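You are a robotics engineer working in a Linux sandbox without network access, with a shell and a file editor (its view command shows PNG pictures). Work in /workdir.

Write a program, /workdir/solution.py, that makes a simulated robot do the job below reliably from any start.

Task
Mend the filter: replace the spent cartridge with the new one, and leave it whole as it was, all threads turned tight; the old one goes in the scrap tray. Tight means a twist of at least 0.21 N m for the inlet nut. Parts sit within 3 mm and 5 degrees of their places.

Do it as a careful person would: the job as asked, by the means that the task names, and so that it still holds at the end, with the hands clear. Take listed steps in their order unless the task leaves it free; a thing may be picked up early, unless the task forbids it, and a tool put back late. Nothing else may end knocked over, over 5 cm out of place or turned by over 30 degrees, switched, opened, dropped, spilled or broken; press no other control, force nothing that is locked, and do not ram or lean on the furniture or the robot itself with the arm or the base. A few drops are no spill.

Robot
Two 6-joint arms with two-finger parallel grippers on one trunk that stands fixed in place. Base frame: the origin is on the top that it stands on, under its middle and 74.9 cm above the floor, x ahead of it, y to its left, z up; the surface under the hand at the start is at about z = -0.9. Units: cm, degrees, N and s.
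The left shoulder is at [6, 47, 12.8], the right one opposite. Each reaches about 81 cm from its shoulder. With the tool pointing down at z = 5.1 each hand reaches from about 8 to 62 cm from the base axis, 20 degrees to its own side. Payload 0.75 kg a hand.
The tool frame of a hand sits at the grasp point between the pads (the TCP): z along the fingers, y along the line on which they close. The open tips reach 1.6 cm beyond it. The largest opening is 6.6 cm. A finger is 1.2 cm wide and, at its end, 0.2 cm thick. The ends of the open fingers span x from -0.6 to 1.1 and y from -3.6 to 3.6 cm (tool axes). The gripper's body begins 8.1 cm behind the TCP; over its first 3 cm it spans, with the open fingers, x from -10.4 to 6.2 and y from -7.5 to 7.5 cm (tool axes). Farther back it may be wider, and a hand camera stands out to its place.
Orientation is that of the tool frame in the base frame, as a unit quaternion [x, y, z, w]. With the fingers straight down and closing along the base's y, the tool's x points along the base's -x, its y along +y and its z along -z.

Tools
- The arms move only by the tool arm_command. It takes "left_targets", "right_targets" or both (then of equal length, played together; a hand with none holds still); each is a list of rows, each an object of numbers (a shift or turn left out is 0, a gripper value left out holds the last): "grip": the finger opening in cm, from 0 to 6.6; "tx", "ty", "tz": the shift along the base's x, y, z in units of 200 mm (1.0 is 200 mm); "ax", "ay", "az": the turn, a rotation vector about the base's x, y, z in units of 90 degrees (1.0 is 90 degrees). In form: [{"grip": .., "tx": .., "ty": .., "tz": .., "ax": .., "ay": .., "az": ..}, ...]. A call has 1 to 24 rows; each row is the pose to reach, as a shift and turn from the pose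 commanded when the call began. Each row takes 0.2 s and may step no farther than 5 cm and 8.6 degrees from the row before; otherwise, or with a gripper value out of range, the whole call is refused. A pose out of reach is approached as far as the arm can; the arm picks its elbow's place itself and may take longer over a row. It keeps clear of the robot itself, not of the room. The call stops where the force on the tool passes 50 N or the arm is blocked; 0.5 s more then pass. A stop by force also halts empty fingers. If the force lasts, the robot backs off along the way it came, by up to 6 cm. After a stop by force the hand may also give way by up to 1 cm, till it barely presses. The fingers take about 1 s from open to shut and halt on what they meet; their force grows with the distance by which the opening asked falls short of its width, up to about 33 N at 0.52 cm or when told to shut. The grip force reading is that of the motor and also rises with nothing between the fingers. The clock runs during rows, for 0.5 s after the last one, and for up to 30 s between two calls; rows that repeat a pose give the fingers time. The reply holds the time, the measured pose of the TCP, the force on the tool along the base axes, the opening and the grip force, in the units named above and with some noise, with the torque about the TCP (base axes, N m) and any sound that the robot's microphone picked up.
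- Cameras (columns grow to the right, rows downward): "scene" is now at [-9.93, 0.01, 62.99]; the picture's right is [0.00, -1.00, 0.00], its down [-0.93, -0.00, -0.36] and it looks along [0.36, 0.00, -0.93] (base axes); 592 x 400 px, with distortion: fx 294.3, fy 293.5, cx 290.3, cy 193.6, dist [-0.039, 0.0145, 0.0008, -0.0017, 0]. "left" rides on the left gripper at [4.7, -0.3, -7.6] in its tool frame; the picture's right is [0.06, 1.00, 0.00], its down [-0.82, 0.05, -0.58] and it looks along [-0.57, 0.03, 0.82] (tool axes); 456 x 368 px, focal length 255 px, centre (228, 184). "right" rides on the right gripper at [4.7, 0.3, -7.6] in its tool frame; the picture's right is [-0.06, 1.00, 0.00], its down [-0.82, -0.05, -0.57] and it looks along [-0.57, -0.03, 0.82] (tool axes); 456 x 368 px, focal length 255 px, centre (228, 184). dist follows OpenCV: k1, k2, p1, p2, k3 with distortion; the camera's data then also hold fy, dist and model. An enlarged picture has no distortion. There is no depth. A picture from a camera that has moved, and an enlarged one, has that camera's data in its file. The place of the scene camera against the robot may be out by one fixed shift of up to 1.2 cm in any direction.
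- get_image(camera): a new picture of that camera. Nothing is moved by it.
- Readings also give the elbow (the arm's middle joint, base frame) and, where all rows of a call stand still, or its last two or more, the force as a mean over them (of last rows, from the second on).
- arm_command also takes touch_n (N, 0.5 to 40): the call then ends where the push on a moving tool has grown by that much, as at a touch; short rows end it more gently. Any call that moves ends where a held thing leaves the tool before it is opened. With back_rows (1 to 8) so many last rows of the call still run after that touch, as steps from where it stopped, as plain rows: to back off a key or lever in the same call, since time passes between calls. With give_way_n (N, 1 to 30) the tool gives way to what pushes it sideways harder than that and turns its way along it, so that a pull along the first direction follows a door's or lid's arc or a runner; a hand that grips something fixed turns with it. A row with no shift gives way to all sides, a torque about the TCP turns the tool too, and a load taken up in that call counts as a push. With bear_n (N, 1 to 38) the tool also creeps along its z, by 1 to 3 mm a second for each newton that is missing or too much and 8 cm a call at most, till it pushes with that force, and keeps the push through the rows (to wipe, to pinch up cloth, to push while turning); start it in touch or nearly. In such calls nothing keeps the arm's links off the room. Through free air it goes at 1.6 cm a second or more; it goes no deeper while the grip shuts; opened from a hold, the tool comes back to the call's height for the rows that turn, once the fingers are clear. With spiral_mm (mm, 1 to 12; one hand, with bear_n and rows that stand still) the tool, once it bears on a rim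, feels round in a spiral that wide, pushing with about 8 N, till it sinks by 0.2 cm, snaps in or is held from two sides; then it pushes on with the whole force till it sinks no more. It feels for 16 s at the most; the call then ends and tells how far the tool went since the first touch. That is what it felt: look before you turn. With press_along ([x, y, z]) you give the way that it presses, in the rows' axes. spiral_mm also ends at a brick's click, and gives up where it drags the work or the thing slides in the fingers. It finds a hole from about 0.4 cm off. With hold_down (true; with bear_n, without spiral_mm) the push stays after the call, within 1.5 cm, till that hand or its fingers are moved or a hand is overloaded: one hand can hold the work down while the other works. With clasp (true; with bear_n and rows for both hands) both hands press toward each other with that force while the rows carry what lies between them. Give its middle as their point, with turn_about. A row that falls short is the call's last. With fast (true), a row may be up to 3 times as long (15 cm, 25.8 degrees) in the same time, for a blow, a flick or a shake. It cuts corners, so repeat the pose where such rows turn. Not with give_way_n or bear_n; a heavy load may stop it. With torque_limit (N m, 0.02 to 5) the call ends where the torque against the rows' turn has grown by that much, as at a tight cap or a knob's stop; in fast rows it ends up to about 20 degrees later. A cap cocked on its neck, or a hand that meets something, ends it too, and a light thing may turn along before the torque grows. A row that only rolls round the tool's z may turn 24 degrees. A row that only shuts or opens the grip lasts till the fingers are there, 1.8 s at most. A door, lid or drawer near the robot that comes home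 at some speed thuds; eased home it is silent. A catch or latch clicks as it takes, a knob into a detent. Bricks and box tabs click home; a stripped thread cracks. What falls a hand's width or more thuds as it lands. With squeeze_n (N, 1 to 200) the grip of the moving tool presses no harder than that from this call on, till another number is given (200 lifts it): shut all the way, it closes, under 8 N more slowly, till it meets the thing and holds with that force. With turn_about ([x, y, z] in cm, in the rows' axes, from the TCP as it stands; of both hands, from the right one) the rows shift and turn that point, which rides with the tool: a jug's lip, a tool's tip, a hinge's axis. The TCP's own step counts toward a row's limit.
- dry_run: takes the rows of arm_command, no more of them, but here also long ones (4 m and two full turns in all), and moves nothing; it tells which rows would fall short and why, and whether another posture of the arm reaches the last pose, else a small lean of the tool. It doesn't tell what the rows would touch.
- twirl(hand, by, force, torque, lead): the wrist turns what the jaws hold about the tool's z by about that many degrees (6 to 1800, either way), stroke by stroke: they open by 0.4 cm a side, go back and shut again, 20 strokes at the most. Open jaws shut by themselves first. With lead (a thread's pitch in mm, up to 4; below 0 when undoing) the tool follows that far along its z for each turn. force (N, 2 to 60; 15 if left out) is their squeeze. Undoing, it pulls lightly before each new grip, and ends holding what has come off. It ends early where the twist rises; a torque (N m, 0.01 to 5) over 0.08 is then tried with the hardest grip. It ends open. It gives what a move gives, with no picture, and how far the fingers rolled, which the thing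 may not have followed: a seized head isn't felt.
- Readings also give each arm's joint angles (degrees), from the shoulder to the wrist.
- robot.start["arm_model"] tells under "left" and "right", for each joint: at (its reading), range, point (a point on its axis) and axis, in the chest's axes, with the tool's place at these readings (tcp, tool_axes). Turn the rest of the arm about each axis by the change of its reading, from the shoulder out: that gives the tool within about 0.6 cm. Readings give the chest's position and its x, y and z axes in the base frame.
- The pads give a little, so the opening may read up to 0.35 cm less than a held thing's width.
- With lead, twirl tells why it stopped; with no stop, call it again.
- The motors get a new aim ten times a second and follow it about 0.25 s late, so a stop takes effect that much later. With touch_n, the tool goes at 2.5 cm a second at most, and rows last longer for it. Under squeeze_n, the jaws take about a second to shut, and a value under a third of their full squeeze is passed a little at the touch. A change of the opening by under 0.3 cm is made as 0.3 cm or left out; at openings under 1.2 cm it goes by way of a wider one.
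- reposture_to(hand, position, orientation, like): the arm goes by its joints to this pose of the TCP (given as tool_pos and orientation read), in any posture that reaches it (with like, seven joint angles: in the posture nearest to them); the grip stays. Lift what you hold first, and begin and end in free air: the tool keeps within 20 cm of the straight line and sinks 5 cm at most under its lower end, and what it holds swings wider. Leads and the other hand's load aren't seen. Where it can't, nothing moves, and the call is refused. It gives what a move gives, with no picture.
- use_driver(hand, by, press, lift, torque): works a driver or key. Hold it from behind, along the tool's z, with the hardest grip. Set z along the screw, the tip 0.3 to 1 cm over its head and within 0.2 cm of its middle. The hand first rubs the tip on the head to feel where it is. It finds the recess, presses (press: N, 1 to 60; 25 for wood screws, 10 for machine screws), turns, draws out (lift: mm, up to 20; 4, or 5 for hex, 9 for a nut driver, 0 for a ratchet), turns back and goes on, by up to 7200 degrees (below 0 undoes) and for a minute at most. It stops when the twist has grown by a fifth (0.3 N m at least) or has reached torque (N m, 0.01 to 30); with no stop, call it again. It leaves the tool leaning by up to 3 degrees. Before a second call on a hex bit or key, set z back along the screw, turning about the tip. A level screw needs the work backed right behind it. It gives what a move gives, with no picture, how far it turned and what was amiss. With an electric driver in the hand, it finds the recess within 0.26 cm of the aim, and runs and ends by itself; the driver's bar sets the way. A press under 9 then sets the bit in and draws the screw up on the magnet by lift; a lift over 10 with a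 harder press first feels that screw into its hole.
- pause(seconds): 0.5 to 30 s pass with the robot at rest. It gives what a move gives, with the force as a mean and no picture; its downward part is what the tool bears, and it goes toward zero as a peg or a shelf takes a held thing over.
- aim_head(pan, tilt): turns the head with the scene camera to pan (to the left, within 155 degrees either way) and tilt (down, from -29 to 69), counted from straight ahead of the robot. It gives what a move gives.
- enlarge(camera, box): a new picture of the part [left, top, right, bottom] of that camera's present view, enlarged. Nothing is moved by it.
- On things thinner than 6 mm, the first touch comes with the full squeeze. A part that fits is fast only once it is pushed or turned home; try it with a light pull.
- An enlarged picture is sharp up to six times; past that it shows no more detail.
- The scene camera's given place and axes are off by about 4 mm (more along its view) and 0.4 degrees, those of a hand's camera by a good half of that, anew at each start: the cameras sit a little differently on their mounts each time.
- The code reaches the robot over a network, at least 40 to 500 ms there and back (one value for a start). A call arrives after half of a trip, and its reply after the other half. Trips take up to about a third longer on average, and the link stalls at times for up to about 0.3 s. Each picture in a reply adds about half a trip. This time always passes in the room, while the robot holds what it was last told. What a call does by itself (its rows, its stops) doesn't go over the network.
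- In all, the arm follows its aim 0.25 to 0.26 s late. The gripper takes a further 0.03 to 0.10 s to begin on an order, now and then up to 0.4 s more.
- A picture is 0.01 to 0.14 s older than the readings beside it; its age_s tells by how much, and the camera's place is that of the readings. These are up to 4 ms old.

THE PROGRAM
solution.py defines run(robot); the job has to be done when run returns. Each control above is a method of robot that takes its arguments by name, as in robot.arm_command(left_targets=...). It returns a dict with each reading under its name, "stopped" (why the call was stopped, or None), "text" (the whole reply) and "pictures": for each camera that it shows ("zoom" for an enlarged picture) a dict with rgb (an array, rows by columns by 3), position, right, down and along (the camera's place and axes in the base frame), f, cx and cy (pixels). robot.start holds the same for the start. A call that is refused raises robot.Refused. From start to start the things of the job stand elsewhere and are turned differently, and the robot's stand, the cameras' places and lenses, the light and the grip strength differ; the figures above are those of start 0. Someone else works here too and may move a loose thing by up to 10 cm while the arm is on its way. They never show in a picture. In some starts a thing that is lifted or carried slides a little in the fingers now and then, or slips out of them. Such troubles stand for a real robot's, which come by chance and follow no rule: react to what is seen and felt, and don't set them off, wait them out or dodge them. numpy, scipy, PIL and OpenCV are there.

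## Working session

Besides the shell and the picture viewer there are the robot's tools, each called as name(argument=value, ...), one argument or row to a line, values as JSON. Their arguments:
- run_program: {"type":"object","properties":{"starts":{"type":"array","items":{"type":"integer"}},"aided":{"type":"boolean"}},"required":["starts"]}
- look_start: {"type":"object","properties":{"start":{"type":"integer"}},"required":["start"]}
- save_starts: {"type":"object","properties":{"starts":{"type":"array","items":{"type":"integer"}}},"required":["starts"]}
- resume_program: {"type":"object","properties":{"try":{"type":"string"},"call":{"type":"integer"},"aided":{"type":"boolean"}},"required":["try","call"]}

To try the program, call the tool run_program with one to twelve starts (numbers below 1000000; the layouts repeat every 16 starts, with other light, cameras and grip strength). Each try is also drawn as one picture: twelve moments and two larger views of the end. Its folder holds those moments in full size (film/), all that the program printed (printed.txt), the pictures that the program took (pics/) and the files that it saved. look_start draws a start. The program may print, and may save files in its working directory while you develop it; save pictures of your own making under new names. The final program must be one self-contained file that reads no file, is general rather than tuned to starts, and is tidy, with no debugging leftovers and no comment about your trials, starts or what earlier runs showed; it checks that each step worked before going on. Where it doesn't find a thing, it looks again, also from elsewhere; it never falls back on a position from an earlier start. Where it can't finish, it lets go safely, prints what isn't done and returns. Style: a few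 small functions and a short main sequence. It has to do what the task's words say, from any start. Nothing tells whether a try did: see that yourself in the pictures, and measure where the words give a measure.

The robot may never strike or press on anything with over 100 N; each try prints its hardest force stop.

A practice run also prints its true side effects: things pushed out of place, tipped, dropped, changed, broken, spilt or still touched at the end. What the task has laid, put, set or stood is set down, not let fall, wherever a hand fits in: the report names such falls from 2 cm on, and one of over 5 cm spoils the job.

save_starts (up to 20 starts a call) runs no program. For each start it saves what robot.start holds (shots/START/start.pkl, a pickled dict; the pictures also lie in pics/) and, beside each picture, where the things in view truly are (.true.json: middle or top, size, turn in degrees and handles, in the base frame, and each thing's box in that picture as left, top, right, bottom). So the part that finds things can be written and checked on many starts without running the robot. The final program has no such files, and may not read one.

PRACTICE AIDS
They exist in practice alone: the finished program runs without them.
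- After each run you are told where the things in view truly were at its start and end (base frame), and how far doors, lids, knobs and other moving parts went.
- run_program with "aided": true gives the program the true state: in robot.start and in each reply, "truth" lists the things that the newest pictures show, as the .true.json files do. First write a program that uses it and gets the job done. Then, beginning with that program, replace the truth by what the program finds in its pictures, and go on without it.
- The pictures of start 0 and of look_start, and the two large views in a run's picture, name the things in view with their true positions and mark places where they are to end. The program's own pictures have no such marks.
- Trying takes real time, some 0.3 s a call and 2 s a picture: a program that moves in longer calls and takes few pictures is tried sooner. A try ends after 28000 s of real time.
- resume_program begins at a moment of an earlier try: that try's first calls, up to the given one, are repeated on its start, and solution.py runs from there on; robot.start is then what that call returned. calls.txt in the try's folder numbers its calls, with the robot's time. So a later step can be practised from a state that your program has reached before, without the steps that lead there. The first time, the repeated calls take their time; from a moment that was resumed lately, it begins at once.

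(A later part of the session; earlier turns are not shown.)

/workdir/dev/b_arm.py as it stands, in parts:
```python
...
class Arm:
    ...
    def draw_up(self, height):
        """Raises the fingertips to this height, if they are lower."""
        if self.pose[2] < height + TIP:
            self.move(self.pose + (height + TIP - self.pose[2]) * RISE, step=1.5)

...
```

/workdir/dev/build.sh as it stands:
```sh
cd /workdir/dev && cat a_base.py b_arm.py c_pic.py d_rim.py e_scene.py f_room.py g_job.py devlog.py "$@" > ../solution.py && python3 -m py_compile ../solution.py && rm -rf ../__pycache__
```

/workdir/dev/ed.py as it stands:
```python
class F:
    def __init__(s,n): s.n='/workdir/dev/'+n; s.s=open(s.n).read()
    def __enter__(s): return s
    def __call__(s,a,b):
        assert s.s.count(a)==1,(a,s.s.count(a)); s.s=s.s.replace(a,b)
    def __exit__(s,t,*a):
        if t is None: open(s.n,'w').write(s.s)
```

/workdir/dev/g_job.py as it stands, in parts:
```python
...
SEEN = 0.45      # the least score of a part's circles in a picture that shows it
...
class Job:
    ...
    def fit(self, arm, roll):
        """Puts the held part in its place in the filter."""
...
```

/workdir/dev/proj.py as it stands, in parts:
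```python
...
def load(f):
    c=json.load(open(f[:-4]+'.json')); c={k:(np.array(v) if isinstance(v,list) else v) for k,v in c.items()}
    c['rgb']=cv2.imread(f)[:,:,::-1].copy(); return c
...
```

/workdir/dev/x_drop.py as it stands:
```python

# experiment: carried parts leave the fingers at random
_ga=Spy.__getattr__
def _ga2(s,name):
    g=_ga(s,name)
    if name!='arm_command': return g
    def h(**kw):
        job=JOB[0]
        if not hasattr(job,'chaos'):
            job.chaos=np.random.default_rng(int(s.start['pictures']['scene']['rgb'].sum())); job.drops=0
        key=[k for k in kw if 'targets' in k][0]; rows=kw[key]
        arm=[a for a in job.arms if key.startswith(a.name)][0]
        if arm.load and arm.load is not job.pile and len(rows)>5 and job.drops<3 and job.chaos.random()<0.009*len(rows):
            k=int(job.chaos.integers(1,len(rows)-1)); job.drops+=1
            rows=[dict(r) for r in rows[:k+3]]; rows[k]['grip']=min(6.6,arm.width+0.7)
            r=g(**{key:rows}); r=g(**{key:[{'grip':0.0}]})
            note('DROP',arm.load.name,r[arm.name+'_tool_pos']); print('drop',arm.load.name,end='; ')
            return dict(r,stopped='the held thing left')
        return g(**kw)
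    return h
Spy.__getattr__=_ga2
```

```bash
cd /workdir/dev && python3 - <<'E'
from ed import F
with F('g_job.py') as r:
    r("            if quality > 1.35 * SEEN:\n","            if quality > SEEN:\n")
    r("                if len(alike) > 1:\n","                if len(alike) > 1 and sum(fit[0] for fit in alike) > 2.8 * SEEN:\n")
    r("if two like looks or one clear one show it near here","if some like looks or one clear one show it near here")
    r('''                with suppress(Missed):      # as far as it goes
                    arm.draw_up(''','''                with suppress(Trouble):      # as far as it goes
                    arm.draw_up(''')
E
sed -n '/def arm_near/,/# ---- the nut/p' g_job.py; cd ..; sh dev/build.sh x_drop.py && echo built
```

```text
    def arm_near(self, place, fallen):
        """The arm for a fallen part; if that has to be one not used yet, it is calibrated on another part."""
        arm = min(self.arms, key=lambda arm: norm(arm.shoulder - place) - 35 * arm.calibrated)
        self.clear_away(but=arm)
        for each in self.arms:      # a fallen part may leave little room
            each.caution = min(each.caution, 0.15)
        if not arm.calibrated:
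            parts = [part for part in self.room.parts if part is not fallen and part.top is not None]
            self.calibrate(arm, min(parts, key=lambda part: norm(part.top - arm.shoulder) - part.top[2]), 0.4)
        return arm

    def inspect(self, part, place):
        """Top and axis of the part, standing or lying, if some like looks or one clear one show it near here."""
        room, fits = self.room, []
        arm = self.arm_near(place, part)
        foot, step = np.r_[place[:2], room.table], 3 if part.tint else BLOCK * (norm((place - room.rod)[:2]) < 8)
        guess, part.top = part.top, foot + (step + part.height) * UP
        for _ in self.tour(arm, self.views(arm, place, 12, 12, 140)):
            picture = arm.snap(place[None], part.height / 2 + 4)
            top, axis, quality = fit_fallen(picture, part, foot, step, room.others(part))
            note("fallen", part.name, place, top, axis, quality)
            if quality > SEEN:
                fits.append((quality, top, axis))
                alike = [fit for fit in fits if norm(top - fit[1]) < 0.5 and axis @ fit[2] > 0.97]
                if len(alike) > 1 and sum(fit[0] for fit in alike) > 2.8 * SEEN:
                    return max(alike, key=lambda fit: fit[0])[1:]
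        quality, *best = max(fits, key=lambda fit: fit[0], default=[0])
        if quality > 2 * SEEN:
            return best
        part.top = guess
        return None

    def find_fallen(self, part):
        """Inspects whatever unknown has come onto the table since the part was first moved."""
        places = newcomers(part.before, self.scene(), self.room.table + part.radius, self.room.rod)
        places = [place for place in places if self.room.distance(place, [part, "tray"]) > -1]
        return next(filter(None, (self.inspect(part, place) for place in places[:5])), None)

    def turns(self, arm, part, top, axis):
        """Ways to give a fallen part a quarter turn, or to move a part to where there is room, with their costs."""
        room, lies, upright, depth = self.room, abs(axis[2]) < 0.7, axis[2] > 0.7, max(part.depth + 0.9, 0.3)
        middle, yaw = top - depth * axis, np.degrees(np.arctan2(axis[1], axis[0]))
        spots, crowding = room.spots(part)
        nexts, later = room.holds(self.worker if upright else arm, part, spots, [0 if upright else 50])
        next_roll = nexts[0, (later[0] + crowding).argmin(), 3]
        ways = [(side, tilt, tilt, 0) for side in range(0, 360, 90 if part.height < OPEN - 2 else 180)
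                for tilt in (-40, -25, 0, 25, 45) if lies or not side % 180]
        ways += [(*way[:3], 2) for way in ways if way[0] % 180 and way[1]]      # its faces can be held off centre
        for side, first, last, off in ways if upright else ways + [(180, 50, -40, 0), (0, -40, 50, 0)]:
            rolls = [(yaw + side - arm.heading(middle) + 180) % 360 - 180] if abs(axis[2]) < LEVEL else None
            picks, cost = room.holds(arm, part, [middle + part.depth * UP], [first], rolls, 1.2 + off * (1 - UP))
            rolls = [(next_roll + side) % 360 - 180] if lies and first == last else None
            puts, costs = room.holds(arm, part, spots, [last], rolls)
            costs = cost[0] + costs[0] + crowding + (20 + np.minimum(later[0], 60)) * (first == last)
            pick, put = picks[0, 0], puts[0, costs.argmin()]
            rest = part.height - depth if upright or lies and first != last else part.radius
            put[2] = room.table + rest + 1.2 * np.cos(np.radians(last))
            chance = 200 * arm.caution * self.random.random()      # after a stop, other ways get their turn
            width = part.height if side % 180 else 2 * part.radius
            yield costs.min() + 5 * off + chance, arm, pick, put, top, axis, width

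    def rescue(self, part, top, axis):
        """Takes a fallen or hemmed-in part with a slanted hand, and sets it down, if need be at another slant."""
        ends = [(top, axis)]
        if part in (self.new, self.spent, *self.rings) and axis[2] < 0.7:      # these are alike at both ends
            ends.append((top - part.height * axis, -axis))
        options = [way for arm in self.arms if arm.calibrated for end in ends for way in self.turns(arm, part, *end)]
        cost, arm, pick, put, top, axis, width = min(options, key=lambda option: option[0])
        note("plan turn", part.name, cost, np.isfinite([option[0] for option in options]).sum(), arm.name, pick, put, width)
        if cost == np.inf:
            raise Trouble(f"no hand can get at the {part.name}")
        above = (part.height / 2 + 4) * RISE
        beside = pick - np.r_[2.5 * arm.axes_at(pick)[:2, 2], np.zeros(4)]
        self.clear_away(but=arm)
        self.go(arm, beside + above)
        arm.move(beside + 0.2 * RISE, step=1.5)
        with suppress(Missed):      # as far as it goes
            arm.move(pick, step=0.5)
            arm.settle(0.15)
        part.top = top
        self.close_on(arm, part, axis, width)
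        arm.load, part.top = part, None
        arm.move(beside + above, step=1)
        self.go(arm, put + above)
        arm.move(put + 1.5 * RISE, step=1.5)
        arm.lower(put[2] - 1)
        note("stood", arm.where() - put)
        self.release(arm, part)

    # ---- the nut
built
```

run_program(
  starts=[524,525,526,527,528,529,530,531,532,533,534,535],
  aided=true,
)

```text
start 524: the program ran to its end; ended at 3081 s after 1249 calls; force stops 0; side effects: sf nut on the floor; picture: runs/100_start524/film.png
truly, at the start (base frame, cm): new cartridge middle [-4.9, -14.2, 0.9], turned 50.0 degrees; filter housing middle [5.1, 9.0, 7.7], turned -93.0 degrees; inlet nut middle [5.1, 9.0, 13.5], turned -93.0 degrees; scrap top [0.4, -25.8, -0.5], turned -93.0 degrees; leaflet middle [24.5, 9.2, 12.8], turned -102.0 degrees; scrap tray middle [0.4, -25.8, 0.8], turned -93.0 degrees
truly, at the end (base frame, cm): inlet screen middle [5.1, 8.9, 11.2], turned -93.0 degrees; filter housing middle [5.2, 8.9, 7.7], turned -101.0 degrees; spent cartridge middle [0.4, -25.9, 1.3], turned -123.0 degrees; scrap top [0.4, -25.8, -0.5], turned -93.0 degrees; leaflet middle [24.5, 9.2, 12.8], turned -102.0 degrees
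drop housing; drop inlet nut; drop inlet nut; Stopped, as the inlet nut is not where it was. Not done: inlet nut fitted to the filter.

start 525: the program ran to its end; ended at 870 s after 509 calls; force stops 1, the hardest at 60 N; side effects: none; picture: runs/100_start525/film.png
truly, at the start (base frame, cm): new cartridge middle [21.3, -5.0, 1.2], turned -69.0 degrees; filter housing middle [13.2, 5.4, 7.8], turned -102.0 degrees; inlet nut middle [13.2, 5.4, 13.5], turned -5.0 degrees; scrap top [2.9, -28.1, -0.1], turned -102.0 degrees; leaflet middle [45.1, -2.5, 12.3], turned -102.0 degrees; scrap tray middle [2.9, -28.1, 1.2], turned -102.0 degrees
truly, at the end (base frame, cm): outlet screen middle [13.2, 5.4, 3.8], turned -105.0 degrees; new cartridge middle [21.3, -5.0, 1.2], turned -69.0 degrees; mineral bead cup middle [13.2, 5.4, 8.7], turned -107.0 degrees; sediment pad middle [13.2, 5.4, 10.2], turned -109.0 degrees; inlet screen middle [13.3, 5.4, 11.2], turned -110.0 degrees; filter housing middle [30.8, 10.3, 2.0], turned 26.0 degrees; inlet nut middle [22.2, 18.9, 0.7], turned 166.0 degrees; spent cartridge middle [13.2, 5.4, 6.0], turned -105.0 degrees; scrap top [2.9, -28.1, -0.1], turned -102.0 degrees; scrap tray middle [2.9, -28.1, 1.2], turned -102.0 degrees
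drop inlet nut; drop housing; Stopped, as the fingers did not close on the housing. Not done: housing set aside; pile of rings set aside; spent cartridge put in the scrap tray; new cartridge fitted to the filter; pile of rings fitted to the filter; housing fitted to the filter; inlet nut fitted to the filter.

start 526: the program ran to its end; ended at 372 s after 234 calls; force stops 0; side effects: none; picture: runs/100_start526/film.png
truly, at the start (base frame, cm): new cartridge middle [18.6, 11.9, 1.0], turned 135.0 degrees; filter housing middle [12.1, -9.1, 7.7], turned 102.0 degrees; inlet nut middle [12.1, -9.1, 13.6], turned 7.0 degrees; scrap top [8.0, 25.8, -0.4], turned 102.0 degrees; scrap tray middle [8.0, 25.8, 1.0], turned 102.0 degrees
truly, at the end (base frame, cm): new cartridge middle [18.6, 11.9, 1.0], turned 135.0 degrees; filter housing middle [12.2, -9.1, 7.7], turned 101.0 degrees; scrap top [8.0, 25.8, -0.4], turned 102.0 degrees; scrap tray middle [8.0, 25.8, 1.0], turned 102.0 degrees
drop inlet nut; Stopped, as the inlet nut is nowhere to be seen. Not done: inlet nut set aside; housing set aside; pile of rings set aside; spent cartridge put in the scrap tray; new cartridge fitted to the filter; pile of rings fitted to the filter; housing fitted to the filter; inlet nut fitted to the filter.

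start 527: the program ran to its end; ended at 1169 s after 697 calls; force stops 0; side effects: none; picture: runs/100_start527/film.png
truly, at the start (base frame, cm): new cartridge middle [24.9, 11.4, 1.3], turned 72.0 degrees; filter housing middle [14.9, 10.0, 8.0], turned -101.0 degrees; inlet nut middle [14.9, 10.0, 13.7], turned -101.0 degrees; scrap top [5.3, -23.8, -0.1], turned -101.0 degrees; leaflet middle [42.1, -2.1, 12.4], turned -114.0 degrees; scrap tray middle [5.3, -23.8, 1.2], turned -101.0 degrees
truly, at the end (base frame, cm): new cartridge middle [14.9, 10.0, 6.2], turned -2.0 degrees; filter housing middle [14.9, 10.1, 8.0], turned -168.0 degrees; inlet nut middle [14.9, 10.0, 13.7], turned -69.0 degrees; spent cartridge middle [4.5, -23.8, 1.7], turned -118.0 degrees; scrap top [5.3, -23.7, -0.1], turned -101.0 degrees; scrap tray middle [5.3, -23.7, 1.2], turned -101.0 degrees
drop housing; The filter is mended.

start 528: the program ran to its end; ended at 630 s after 303 calls; force stops 0; side effects: sf spent on the floor; sf spent was dropped, not set down; picture: runs/100_start528/film.png
truly, at the start (base frame, cm): new cartridge middle [9.6, -3.0, 0.9], turned 155.0 degrees; filter housing middle [9.9, 11.0, 7.5], turned -100.0 degrees; inlet nut middle [9.9, 11.0, 13.3], turned -94.0 degrees; scrap top [1.1, -23.0, -0.5], turned -100.0 degrees
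truly, at the end (base frame, cm): outlet screen middle [9.9, 11.0, 3.5], turned -100.0 degrees; new cartridge middle [9.6, -3.0, 0.9], turned 155.0 degrees; filter housing middle [-5.2, 16.0, 3.6], turned -126.0 degrees; inlet nut middle [10.7, 26.1, 0.3], turned 145.0 degrees; scrap top [1.1, -23.0, -0.5], turned -100.0 degrees
drop spent cartridge; drop spent cartridge; Stopped, as the spent cartridge is nowhere to be seen. Not done: spent cartridge put in the scrap tray; new cartridge fitted to the filter; pile of rings fitted to the filter; housing fitted to the filter; inlet nut fitted to the filter.

start 529: the program ran to its end; ended at 1173 s after 679 calls; force stops 0; side effects: none; picture: runs/100_start529/film.png
truly, at the start (base frame, cm): new cartridge middle [8.6, -9.6, 1.2], turned -152.0 degrees; filter housing middle [17.4, 9.0, 7.8], turned -94.0 degrees; inlet nut middle [17.4, 9.0, 13.7], turned 126.0 degrees; scrap top [12.1, -25.8, -0.2], turned -94.0 degrees; leaflet middle [44.8, 6.5, 13.4], turned -114.0 degrees; scrap tray middle [12.1, -25.8, 1.1], turned -94.0 degrees
truly, at the end (base frame, cm): filter housing middle [17.4, 9.0, 7.8], turned -49.0 degrees; inlet nut middle [17.4, 9.0, 13.4], turned -167.0 degrees; spent cartridge middle [11.4, -26.1, 1.6], turned -51.0 degrees; scrap top [12.1, -25.8, -0.2], turned -94.0 degrees; scrap tray middle [12.1, -25.8, 1.1], turned -94.0 degrees
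drop housing; drop housing; The filter is mended.

start 530: the program ran to its end; ended at 1401 s after 773 calls; force stops 0; side effects: none; picture: runs/100_start530/film.png
truly, at the start (base frame, cm): new cartridge middle [9.3, -7.4, 1.3], turned -179.0 degrees; filter housing middle [12.4, 10.3, 8.2], turned -90.0 degrees; inlet nut middle [12.4, 10.3, 14.2], turned -90.0 degrees; scrap top [9.2, -24.6, -0.2], turned -90.0 degrees; leaflet middle [33.6, 14.0, 13.4], turned -75.0 degrees; scrap tray middle [9.2, -24.6, 1.2], turned -90.0 degrees
truly, at the end (base frame, cm): filter housing middle [12.4, 10.3, 8.2], turned -165.0 degrees; inlet nut middle [12.4, 10.3, 14.2], turned 144.0 degrees; spent cartridge middle [9.0, -24.7, 1.7], turned 178.0 degrees; scrap top [9.2, -24.6, -0.2], turned -90.0 degrees; leaflet middle [33.6, 14.0, 13.4], turned -75.0 degrees; scrap tray middle [9.2, -24.6, 1.2], turned -90.0 degrees
drop housing; drop housing; drop housing; The filter is mended.

start 531: the program ran to its end; ended at 1321 s after 634 calls; force stops 0; side effects: none; picture: runs/100_start531/film.png
truly, at the start (base frame, cm): new cartridge middle [16.7, -8.2, 1.0], turned 142.0 degrees; filter housing middle [14.4, 8.7, 7.7], turned -99.0 degrees; inlet nut middle [14.4, 8.7, 13.5], turned 56.0 degrees; scrap top [5.8, -25.4, -0.5], turned -99.0 degrees; leaflet middle [44.2, 17.0, 11.6], turned -104.0 degrees; scrap tray middle [5.8, -25.4, 0.8], turned -99.0 degrees
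truly, at the end (base frame, cm): filter housing middle [14.4, 8.7, 7.7], turned -101.0 degrees; inlet nut middle [14.4, 8.7, 13.4], turned 109.0 degrees; spent cartridge middle [6.1, -25.6, 1.3], turned -58.0 degrees; scrap top [5.8, -25.4, -0.5], turned -99.0 degrees; leaflet middle [44.2, 17.0, 11.6], turned -104.0 degrees; scrap tray middle [5.8, -25.4, 0.8], turned -99.0 degrees
drop spent cartridge; drop spent cartridge; The filter is mended.

start 532: the program ran to its end; ended at 2341 s after 971 calls; force stops 0; side effects: none; picture: runs/100_start532/film.png
truly, at the start (base frame, cm): new cartridge middle [8.3, -9.4, 1.8], turned 59.0 degrees; filter housing middle [10.7, 9.0, 8.7], turned -96.0 degrees; inlet nut middle [10.7, 9.0, 14.9], turned -139.0 degrees; scrap top [4.3, -25.5, 0.4], turned -96.0 degrees; leaflet middle [35.3, -0.8, 13.3], turned -84.0 degrees; scrap tray middle [4.3, -25.5, 1.8], turned -96.0 degrees
truly, at the end (base frame, cm): outlet screen middle [10.7, 9.0, 4.5], turned -95.0 degrees; new cartridge middle [13.1, 27.0, 2.1], turned -31.0 degrees; mineral bead cup middle [-0.3, 28.4, 0.9], turned -150.0 degrees; sediment pad middle [-0.3, 28.4, 2.5], turned -150.0 degrees; inlet screen middle [-0.2, 28.4, 3.5], turned -150.0 degrees; filter housing middle [16.6, 34.5, 4.6], turned 78.0 degrees; inlet nut middle [-2.6, 17.7, 1.2], turned -19.0 degrees; spent cartridge middle [4.5, -24.7, 2.2], turned -57.0 degrees; scrap top [4.3, -25.5, 0.4], turned -96.0 degrees; scrap tray middle [4.3, -25.5, 1.8], turned -96.0 degrees
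drop housing; drop new cartridge; Stopped, as the new cartridge is not where it was. Not done: new cartridge fitted to the filter; pile of rings fitted to the filter; housing fitted to the filter; inlet nut fitted to the filter.

start 533: the program ran to its end; ended at 1072 s after 674 calls; force stops 0; side effects: none; picture: runs/100_start533/film.png
truly, at the start (base frame, cm): new cartridge middle [27.8, 7.3, 0.9], turned -83.0 degrees; filter housing middle [19.8, 11.9, 7.6], turned -93.0 degrees; inlet nut middle [19.8, 11.9, 13.7], turned 64.0 degrees; scrap top [15.2, -22.9, -0.6], turned -93.0 degrees; leaflet middle [43.9, -2.3, 11.5], turned -89.0 degrees; scrap tray middle [15.2, -22.9, 0.7], turned -93.0 degrees
truly, at the end (base frame, cm): new cartridge middle [19.7, 11.9, 5.8], turned -107.0 degrees; filter housing middle [19.8, 12.0, 7.6], turned 113.0 degrees; inlet nut middle [19.8, 11.9, 13.5], turned 126.0 degrees; spent cartridge middle [14.1, -22.8, 1.3], turned -139.0 degrees; scrap top [15.2, -22.9, -0.6], turned -93.0 degrees; scrap tray middle [15.2, -22.9, 0.7], turned -93.0 degrees
drop inlet nut; drop housing; The filter is mended.

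start 534: the program ran to its end; ended at 1136 s after 644 calls; force stops 1, the hardest at 54 N; side effects: none; picture: runs/100_start534/film.png
truly, at the start (base frame, cm): new cartridge middle [12.8, -8.5, 1.2], turned -123.0 degrees; filter housing middle [12.6, 12.6, 8.2], turned -100.0 degrees; inlet nut middle [12.6, 12.6, 14.5], turned -37.0 degrees; scrap top [3.7, -21.4, -0.3], turned -100.0 degrees; leaflet middle [39.3, 14.1, 12.4], turned -118.0 degrees
truly, at the end (base frame, cm): filter housing middle [12.6, 12.6, 8.2], turned -102.0 degrees; inlet nut middle [12.6, 12.6, 14.2], turned 117.0 degrees; spent cartridge middle [4.3, -20.5, 1.6], turned -123.0 degrees; scrap top [3.7, -21.4, -0.3], turned -100.0 degrees; leaflet middle [39.3, 14.1, 12.4], turned -118.0 degrees; scrap tray middle [3.7, -21.4, 1.0], turned -100.0 degrees
drop inlet nut; drop new cartridge; drop new cartridge; The filter is mended.

start 535: the program ran to its end; ended at 870 s after 561 calls; force stops 0; side effects: sf carbon on the floor; picture: runs/100_start535/film.png
truly, at the start (base frame, cm): new cartridge middle [23.7, 7.1, 1.7], turned -136.0 degrees; filter housing middle [13.4, 8.3, 8.6], turned -78.0 degrees; inlet nut middle [13.4, 8.3, 14.6], turned 46.0 degrees; scrap top [22.2, -12.8, 0.3], turned -163.0 degrees; leaflet middle [45.1, 18.4, 13.7], turned -73.0 degrees; scrap tray middle [22.2, -12.8, 1.5], turned -163.0 degrees
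truly, at the end (base frame, cm): outlet screen middle [13.3, 8.3, 4.5], turned -78.0 degrees; mineral bead cup middle [12.2, 25.8, 0.9], turned -103.0 degrees; sediment pad middle [12.2, 25.8, 2.4], turned -103.0 degrees; inlet screen middle [12.2, 25.8, 3.5], turned -103.0 degrees; filter housing middle [0.5, 19.9, 4.6], turned -86.0 degrees; inlet nut middle [21.9, 24.4, 1.2], turned -131.0 degrees; spent cartridge middle [21.2, -12.8, 2.1], turned -95.0 degrees; scrap top [22.2, -12.7, 0.3], turned -163.0 degrees; scrap tray middle [22.2, -12.7, 1.5], turned -163.0 degrees
drop inlet nut; drop new cartridge; Stopped, as the left hand did not get there (out of reach). Not done: new cartridge fitted to the filter; pile of rings fitted to the filter; housing fitted to the filter; inlet nut fitted to the filter.
While letting go, the left hand did not get there (out of reach).
```

```bash
cd /workdir && cp dev/final_v6.py solution.py
```

```text
(no output)
```

```bash
cd /workdir && for s in 524 525 526 528 532 534 535; do echo == $s; grep "DROP\|MISSED\|plan turn\|STOPPED\|SOUND" runs/100_start$s/notes.txt | cut -c1-175 | head -44; done
```

```text
== 524
[502] DROP housing [5.93, 9.18, 20.66]
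[502] MISSED a part has left the left hand
[576] DROP inlet nut [6.96, 24.18, 7.87]
[576] MISSED a part has left the left hand
[600] SOUND ['heard: thud, thud']
[600] DROP inlet nut [5.96, 8.98, 16.99]
[600] MISSED a part has left the left hand
[654] MISSED the inlet nut is not where it was
[711] MISSED the inlet nut is not where it was
[765] MISSED the inlet nut is not where it was
[816] MISSED the inlet nut is not where it was
[869] MISSED the inlet nut is not where it was
[925] MISSED the inlet nut is not where it was
[981] MISSED the inlet nut is not where it was
[1029] MISSED the inlet nut is not where it was
[1087] MISSED the inlet nut is not where it was
[1140] MISSED the inlet nut is not where it was
[1195] MISSED the inlet nut is not where it was
[1246] MISSED the inlet nut is not where it was
== 525
[127] SOUND ['heard: thud']
[128] DROP inlet nut [18.54, 11.39, 14.56]
[128] MISSED a part has left the left hand
[154] plan turn inlet nut 40.89 18 left [  18.33   14.36    1.66 -119.24    0.      0.  ] [22.   18.    1.86 60.    0.    0.  ] 2.41
[176] MISSED the inlet nut is not where it was
[208] plan turn inlet nut 20.68 30 left [ 22.09  18.88   1.71 -30.03  50.     0.  ] [ 22.    18.     1.14   0.   -40.     0.  ] 2.99
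[211] STOPPED stopped in row 4 (left hand): the force on the tool passed its limit at 60 N (the readings are from after the stop); the commanded pose is now the measured one
[212] MISSED the fingers did not close on the inlet nut
[244] plan turn inlet nut 40.48 30 left [  22.13   18.      1.84 -120.24    0.      0.  ] [  24.     16.      1.86 -120.      0.      0.  ] 2.41
[263] MISSED the inlet nut is not where it was
[303] plan turn inlet nut 23.73 21 left [ 24.65  16.81   1.35 -29.81  50.     0.  ] [ 22.    18.     1.14   0.   -40.     0.  ] 2.99
[332] DROP housing [13.53, 5.15, 13.06]
[332] MISSED a part has left the left hand
[333] STOPPED stopped in row 11 (left hand): the held thing left the tool; the commanded pose is now the measured one
[333] MISSED a part has left the left hand
[348] MISSED the fingers did not close on the housing
[362] MISSED the fingers did not close on the housing
[377] MISSED the fingers did not close on the housing
[392] MISSED the fingers did not close on the housing
[406] MISSED the fingers did not close on the housing
[420] MISSED the fingers did not close on the housing
[434] MISSED the fingers did not close on the housing
[449] MISSED the fingers did not close on the housing
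[464] MISSED the fingers did not close on the housing
[478] MISSED the fingers did not close on the housing
[492] MISSED the fingers did not close on the housing
[506] MISSED the fingers did not close on the housing
== 526
[127] SOUND ['heard: thud']
[128] DROP inlet nut [8.96, -13.67, 17.88]
[128] MISSED a part has left the right hand
== 528
[207] DROP spent cartridge [9.81, 11.37, 8.59]
[207] MISSED a part has left the right hand
[217] SOUND ['heard: thud, thud']
[218] SOUND ['heard: thud']
[218] DROP spent cartridge [21.96, -36.81, 34.52]
[218] MISSED a part has left the right hand
== 532
[158] DROP housing [10.72, 9.08, 19.2]
[158] MISSED a part has left the left hand
[309] SOUND ['heard: thud']
[310] DROP new cartridge [10.77, 9.09, 17.62]
[310] MISSED a part has left the left hand
[364] MISSED the new cartridge is not where it was
[414] MISSED the new cartridge is not where it was
[464] MISSED the new cartridge is not where it was
[514] MISSED the new cartridge is not where it was
[564] MISSED the new cartridge is not where it was
[614] MISSED the new cartridge is not where it was
[664] MISSED the new cartridge is not where it was
[714] MISSED the new cartridge is not where it was
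[764] MISSED the new cartridge is not where it was
[814] MISSED the new cartridge is not where it was
[864] MISSED the new cartridge is not where it was
[918] MISSED the new cartridge is not where it was
[968] MISSED the new cartridge is not where it was
== 534
[120] SOUND ['heard: thud']
[121] DROP inlet nut [11.11, 15.4, 20.14]
[121] MISSED a part has left the left hand
[269] DROP new cartridge [13.6, -7.23, 4.29]
[269] MISSED a part has left the left hand
[272] SOUND ['heard: thud']
[273] DROP new cartridge [26.33, 41.74, 34.78]
[273] MISSED a part has left the left hand
[287] STOPPED stopped in row 6 (left hand): the force on the tool passed its limit at 54 N (the readings are from after the stop); the commanded pose is now the measured one
[287] MISSED the left hand did not get there (stopped in row 6 (left hand): the force on the tool passed its limit at 54 N (the readings are from after the stop); the commande
[625] STOPPED stopped in row 21 (left hand): the torque grew by the amount asked; the commanded pose is now the measured one
== 535
[137] SOUND ['heard: thud']
[138] DROP inlet nut [2.63, 19.11, 8.5]
[138] MISSED a part has left the left hand
[165] plan turn inlet nut 24.12 14 left [  7.32  18.45   1.86 -69.19  50.     0.  ] [ 22.   24.    1.4   0.  -40.    0. ] 3.15
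[320] SOUND ['heard: thud']
[321] SOUND ['heard: thud, thud']
[321] DROP new cartridge [13.42, 8.37, 18.94]
[321] MISSED a part has left the left hand
[350] MISSED the new cartridge is not where it was
[378] MISSED the new cartridge is not where it was
[406] MISSED the new cartridge is not where it was
[434] MISSED the new cartridge is not where it was
[462] MISSED the new cartridge is not where it was
[479] MISSED the left hand did not get there (out of reach)
[498] MISSED the left hand did not get there (out of reach)
[524] MISSED the left hand did not get there (out of reach)
[549] MISSED the left hand did not get there (out of reach)
[552] MISSED the left hand did not get there (out of reach)
[555] MISSED the left hand did not get there (out of reach)
[557] MISSED the left hand did not get there (out of reach)
[559] MISSED the left hand did not get there (out of reach)
```

```bash
cd /workdir && p(){ awk -F'[][]' -v a=$2 -v b=$3 '$2>=a && $2<=b' runs/100_start$1/notes.txt | grep -v " low \|route" | cut -c1-170; }; echo 532; p 532 310 366; echo 525; p 525 326 349
```

```text
532
[310] DROP new cartridge [10.77, 9.09, 17.62]
[310] MISSED a part has left the left hand
[316] spot inlet nut 1.20 [-1.79 18.02  1.88] [ 0.33  0.27 -0.47] 1.09
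[317] spot housing 1.20 [13.99 25.93  6.84] [ 2.05 -0.09 -2.29] 0.21
[318] spot housing 11 [17.55 34.66  8.82] [ 5.61  8.63 -0.51] 1.56
[318] LOCATED housing [17.29 34.33  9.33]
[319] spot pile of rings 1.20 [ 0.67 28.73  3.29] [ 0.55  0.33 -0.54] 1.62
[320] spot spent cartridge 1.20 [  5.1  -24.66   3.35] [ 0.39  0.37 -0.61] 1.22
[323] spot new cartridge 1.20 [10.2   8.72  8.25] [-1.02 -0.39 -0.46] 0.46
[324] spot new cartridge 11 [9.24 8.15 5.98] [-1.98 -0.96  2.22] 0.30
[325] spot new cartridge 2.50 [15.35 24.54  1.63] [ 0.18  0.12 -2.13] 0.34
[326] spot new cartridge 2.50 [-23.11   2.96   5.08] [ 2.34 -1.71  1.32] 0.10
[327] spot new cartridge 2.50 [-20.41   2.94   5.93] [-0.53 -0.99  2.17] 0.17
[329] views 99 2.83
[332] fallen new cartridge [17.82 31.43  2.25] [17.9  30.3   2.11] [ 0.52  0.85 -0.08] 0.40
[334] fallen new cartridge [17.82 31.43  2.25] [16.23 34.96  2.43] [-0.53  0.84 -0.09] 0.34
[336] fallen new cartridge [17.82 31.43  2.25] [21.52 31.91  2.61] [ 0.73 -0.55 -0.4 ] 0.41
[338] fallen new cartridge [17.82 31.43  2.25] [18.18 30.27  2.28] [ 0.55  0.83 -0.02] 0.40
[341] fallen new cartridge [17.82 31.43  2.25] [14.79 29.63 -0.08] [-0.52  0.55 -0.65] 0.76
[345] fallen new cartridge [17.82 31.43  2.25] [17.93 30.17  2.38] [0.49 0.86 0.17] 0.40
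[347] fallen new cartridge [17.82 31.43  2.25] [17.88 28.09  0.83] [-0.57 -0.73 -0.38] 0.44
[349] fallen new cartridge [17.82 31.43  2.25] [17.05 34.22  3.8 ] [0.09 0.98 0.18] 0.33
[351] fallen new cartridge [17.82 31.43  2.25] [20.51 30.15  2.58] [0.72 0.68 0.13] 0.41
[353] fallen new cartridge [17.82 31.43  2.25] [15.95 30.54  1.86] [ 0.23  0.97 -0.01] 0.36
[355] fallen new cartridge [17.82 31.43  2.25] [16.96 29.99  0.52] [-0.16 -0.9  -0.39] 0.48
[357] fallen new cartridge [17.82 31.43  2.25] [18.43 34.81  1.78] [ 0.9   0.26 -0.34] 0.33
[362] spot new cartridge 1.20 [10.2   8.71  8.25] [-1.02 -0.39 -0.46] 0.46
[362] plan new cartridge [ 7.21  0.   12.18] left [11.22  9.11  7.81  0.    0.    0.  ] [11.22  9.11  7.81  0.    0.    0.  ] True
[364] look new cartridge [11.2   9.95  7.97] [-0.02  0.84 -0.74] 0.34
[364] MISSED the new cartridge is not where it was
525
[326] spot new cartridge 1.20 [20.85 -5.3   1.89] [ 0.4  -0.06 -0.81] 1.35
[326] plan housing [1.63] left [12.47  5.07 10.27  0.    0.    0.  ] [ 6.   20.    6.34  0.    0.    0.  ] True
[328] look housing [12.52  5.06 12.  ] [ 0.05 -0.02  0.03] 0.99
[330] grasp housing [ 0.04  0.02  0.05  0.03 -0.04  0.08] 4.90 5.05
[332] DROP housing [13.53, 5.15, 13.06]
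[332] MISSED a part has left the left hand
[333] STOPPED stopped in row 11 (left hand): the held thing left the tool; the commanded pose is now the measured one
[333] MISSED a part has left the left hand
[338] spot inlet nut 1.20 [21.91 18.72  1.2 ] [ 0.1   0.28 -0.57] 1.20
[339] spot new cartridge 1.20 [20.85 -5.29  1.9 ] [ 0.39 -0.06 -0.8 ] 1.35
[342] spot housing 1.20 [13.71  5.4  10.04] [ 1.23  0.33 -1.93] 0.80
[342] plan housing [1.63] left [12.47  5.07 10.27  0.    0.    0.  ] [ 6.   20.    6.34  0.    0.    0.  ] True
[344] look housing [12.57  4.82 12.18] [ 0.09 -0.25  0.21] 0.78
[348] grasp housing [ 0.06 -0.08 -0.09  0.16  0.13 -0.06] 4.08 5.05
[348] MISSED the fingers did not close on the housing
```

View /workdir/runs/100_start526/film.png

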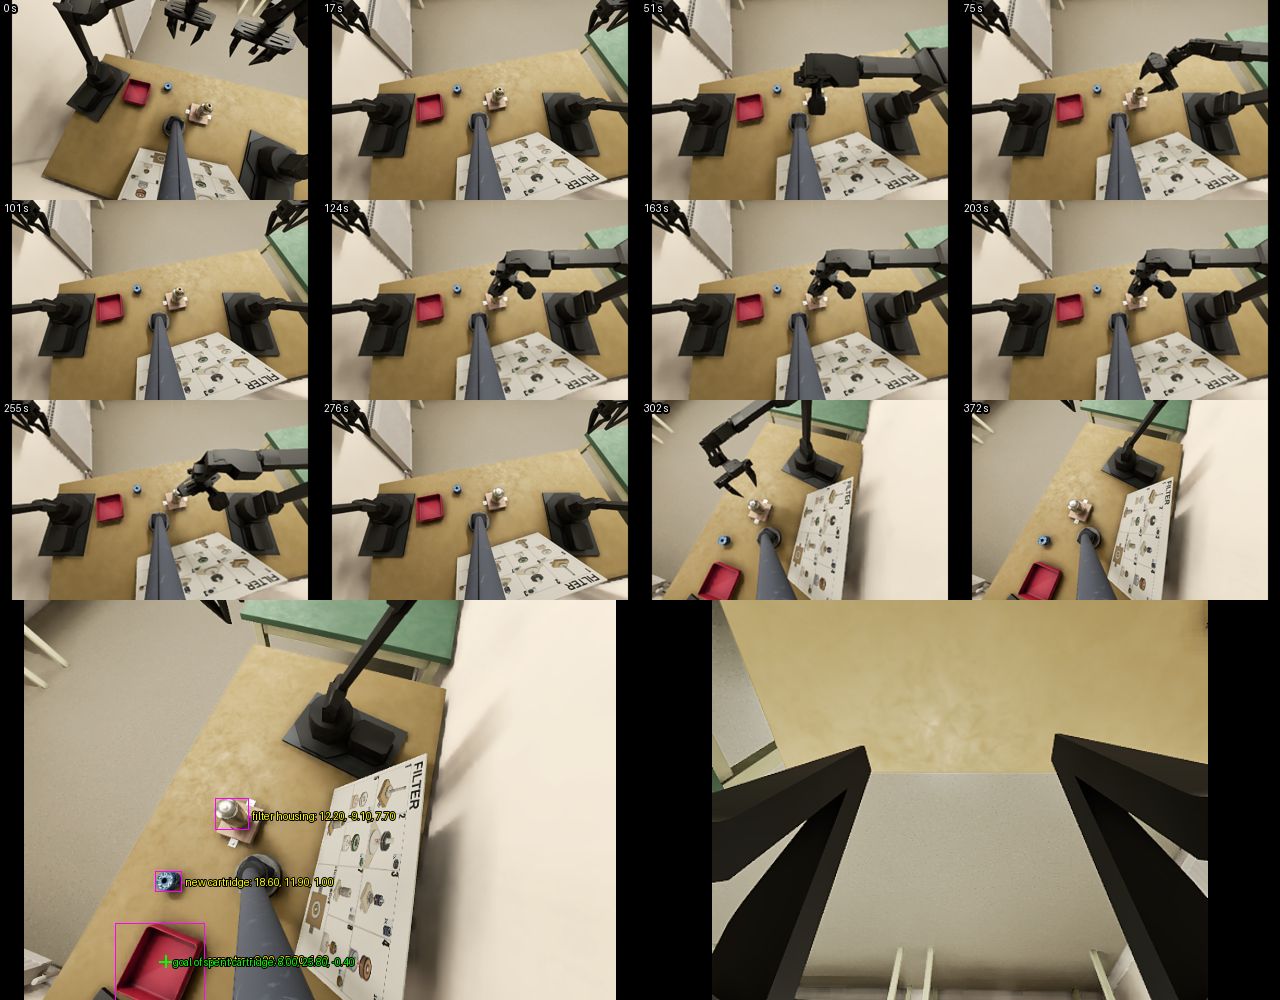

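```bash
cd /workdir && p(){ awk -F'[][]' -v a=$2 -v b=$3 '$2>=a && $2<=b' runs/100_start$1/notes.txt | grep -v " low " | cut -c1-170; }; echo 535; p 535 470 562 | grep -v "spot\|fallen"; echo 534; p 534 273 290 | grep -v spot; echo 525;  p 525 200 212 | grep -v spot; python3 - <<'E'
import pickle,re
s,log=pickle.load(open('/workdir/runs/100_start535/log.pkl','rb'))
for i,(a,k,r) in enumerate(log):
    if 'out of reach' in r.get('text',''):
        print(i,len(k['left_targets']),re.findall(r'\(row.*',r['text']),r['left_tool_pos'],r['left_joint angles'])
s,log=pickle.load(open('/workdir/runs/100_start525/log.pkl','rb'))
for i in range(207,212):
    a,k,r=log[i]; print(i,a,len(k.get('left_targets',[])),[r.get('left_'+x) for x in ('tool_pos','force','grip_width')],[t for t in r.get('truth',[]) if 'nut' in t['name']])
E
```

```text
535
[477] views 354 5.23
[477] route [-14.   -13.85   1.95] [ -8.51 -14.    16.4 ] 3.29 -10.88 2.27
[479] MISSED the left hand did not get there (out of reach)
[480] route [ 14.   -11.9   10.35] [-14.   -12.07   0.98] 5.10 -7.85 2.83
[496] views 328 4.96
[496] route [-14.   -13.94   2.14] [ -6.38 -14.     9.56] 3.29 -11.08 2.22
[498] MISSED the left hand did not get there (out of reach)
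[500] route [-10.61 -14.     4.01] [-13.53 -14.     1.96] 0.24 -10.52 0.24
[516] views 317 5.02
[516] route [-14.   -14.     1.88] [  2.47 -13.9   14.76] 3.39 -10.18 2.53
[523] route [-0.44  2.44 -2.11] [-4.36 -6.15  0.63] 3.23 -0.29 3.03
[524] MISSED the left hand did not get there (out of reach)
[526] route [ -1.02 -14.    15.63] [-14.   -14.     0.83] 4.95 -10.45 2.12
[543] views 307 5.09
[543] route [ 5.98 13.54  3.09] [11.07 14.   20.  ] 3.67 -10.18 2.03
[548] route [-0.21 -3.66  1.12] [-2.44  5.32  1.15] 4.96 0.82 2.75
[549] MISSED the left hand did not get there (out of reach)
[551] route [-13.66 -14.    18.43] [-14.   -13.79   0.8 ] 0.13 -11.91 0.13
[552] MISSED the left hand did not get there (out of reach)
[554] route [-13.92 -13.7   20.  ] [-14.   -13.26   0.77] -1.22 -11.84 -1.22
[555] MISSED the left hand did not get there (out of reach)
[556] route [-14.   -13.97  19.27] [-14.   -14.     0.88] -1.24 -12.33 -1.24
[557] MISSED the left hand did not get there (out of reach)
[558] route [-14.   -14.    15.56] [-13.68 -14.    -0.29] -1.36 -12.80 -1.36
[559] MISSED the left hand did not get there (out of reach)
[560] route [-14.   -14.    17.96] [ -9.55 -14.     0.15] -1.53 -13.19 -1.53
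[561] cpu 104.02
534
[273] DROP new cartridge [26.33, 41.74, 34.78]
[273] MISSED a part has left the left hand
[281] LOCATED new cartridge [32.51 38.37  3.41]
[284] plan new cartridge [7.98 0.19  inf] left [32.51 38.37  2.51 30.    0.    0.  ] [13.62 12.65  7.54  0.    0.    0.  ] True
[284] route [ 0.79 -0.53 -4.  ] [-2.67  1.62 11.32] 2.40 2.40 2.40
[286] look new cartridge [32.64 38.27  3.03] [ 0.13 -0.1  -0.38] 0.81
[287] STOPPED stopped in row 6 (left hand): the force on the tool passed its limit at 54 N (the readings are from after the stop); the commanded pose is now the measured 
[287] MISSED the left hand did not get there (stopped in row 6 (left hand): the force on the tool passed its limit at 54 N (the readings are from after the stop); the com
525
[200] fallen inlet nut [21.95 17.24  0.66] [21.89 19.14  0.51] [0.03 1.   0.02] 0.65
[202] fallen inlet nut [21.95 17.24  0.66] [22.1  19.31  0.94] [ 0.02  1.   -0.  ] 1.23
[205] fallen inlet nut [21.95 17.24  0.66] [21.33 17.85 -0.47] [-1.   -0.06 -0.08] 0.61
[208] fallen inlet nut [21.95 17.24  0.66] [22.07 19.35  0.96] [ 0.02  1.   -0.  ] 1.21
[208] plan turn inlet nut 20.68 30 left [ 22.09  18.88   1.71 -30.03  50.     0.  ] [ 22.    18.     1.14   0.   -40.     0.  ] 2.99
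[211] STOPPED stopped in row 4 (left hand): the force on the tool passed its limit at 60 N (the readings are from after the stop); the commanded pose is now the measured 
[212] grasp inlet nut [ 0.04  0.02  0.01  0.13 -0.01  0.1 ] 0.00 2.99
[212] MISSED the fingers did not close on the inlet nut
478 11 ['(row 4: joint 1 at its end (1 is at the shoulder); short by 2.7 cm and 3.0 degrees)'] [-20.0, 40.22, 22.55] [175.4, -23.0, 0.0, 114.9, -13.7, 80.3, 34.2]
497 10 ["(row 9: the arm would meet the robot's body; short by 0.6 cm and 1.0 degrees)"] [-14.16, 45.95, 11.71] [160.3, -34.8, 0.0, 144.9, 19.4, 61.2, -33.4]
523 24 ["(row 1: the arm would meet the robot's body; short by 1.1 cm and 1.0 degrees)"] [-17.97, 47.19, 12.04] [164.1, -14.4, 0.0, 129.4, 20.6, 73.7, -151.9]
548 24 ['(row 22: joint 1 at its end (1 is at the shoulder); short by 0.2 cm and 3.0 degrees)'] [-20.83, 49.6, 11.02] [-175.1, -32.6, 0.0, 150.4, 1.8, 26.9, 0.2]
551 24 ['(row 1: joint 1 at its end (1 is at the shoulder); short by 1.9 cm and 2.0 degrees)'] [-21.03, 49.46, 18.43] [-175.5, -39.4, 0.0, 139.7, 1.3, 42.6, 1.2]
554 24 ['(row 1: joint 1 at its end (1 is at the shoulder); short by 1.4 cm and 1.0 degrees)'] [-21.64, 49.15, 22.49] [-174.9, -39.1, 0.0, 131.9, -1.0, 50.1, 4.5]
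556 24 ['(row 1: joint 1 at its end (1 is at the shoulder); short by 2.0 cm and 2.0 degrees)'] [-22.11, 48.95, 23.16] [-175.4, -38.1, 0.0, 130.0, -1.3, 51.1, 5.0]
558 24 ['(row 1: joint 1 at its end (1 is at the shoulder); short by 1.9 cm and 2.0 degrees)'] [-22.58, 48.62, 23.74] [-175.5, -37.2, 0.0, 128.4, -2.4, 51.8, 6.7]
560 24 ['(row 1: joint 1 at its end (1 is at the shoulder); short by 2.1 cm and 2.0 degrees)'] [-23.09, 48.35, 24.38] [-175.4, -36.1, 0.0, 126.5, -3.5, 52.8, 8.2]
207 enlarge 0 [None, None, None] [{'name': 'inlet nut', 'centre': [22.5, 18.5, 0.9], 'size': [3.0, 3.0, 2.4], 'yaw': 180.0, 'tilt': 90, 'foot_top_z': [-0.9, 2.8]}]
208 arm_command 10 [[22.13, 21.95, 6.28], [0.9, -0.8, 4.5], 6.57] [{'name': 'inlet nut', 'centre': [22.5, 18.5, 0.9], 'size': [3.0, 3.0, 2.4], 'yaw': 180.0, 'tilt': 90, 'foot_top_z': [-0.9, 2.8]}]
209 arm_command 6 [[21.07, 21.89, 1.4], [0.7, -1.1, 4.2], 6.57] [{'name': 'inlet nut', 'centre': [22.5, 18.5, 0.9], 'size': [3.0, 3.0, 2.4], 'yaw': 180.0, 'tilt': 90, 'foot_top_z': [-0.9, 2.8]}]
210 arm_command 6 [[21.02, 21.56, 1.03], [-5.0, 7.1, 7.6], 6.43] [{'name': 'inlet nut', 'centre': [22.5, 18.5, 0.9], 'size': [3.0, 3.0, 2.4], 'yaw': 180.0, 'tilt': 90, 'foot_top_z': [-0.9, 2.8]}]
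211 arm_command 1 [[21.06, 21.58, 1.04], [-0.5, -0.1, 0.0], 0.0] [{'name': 'inlet nut', 'centre': [22.5, 18.5, 0.9], 'size': [3.0, 3.0, 2.4], 'yaw': 180.0, 'tilt': 90, 'foot_top_z': [-0.9, 2.8]}]
```

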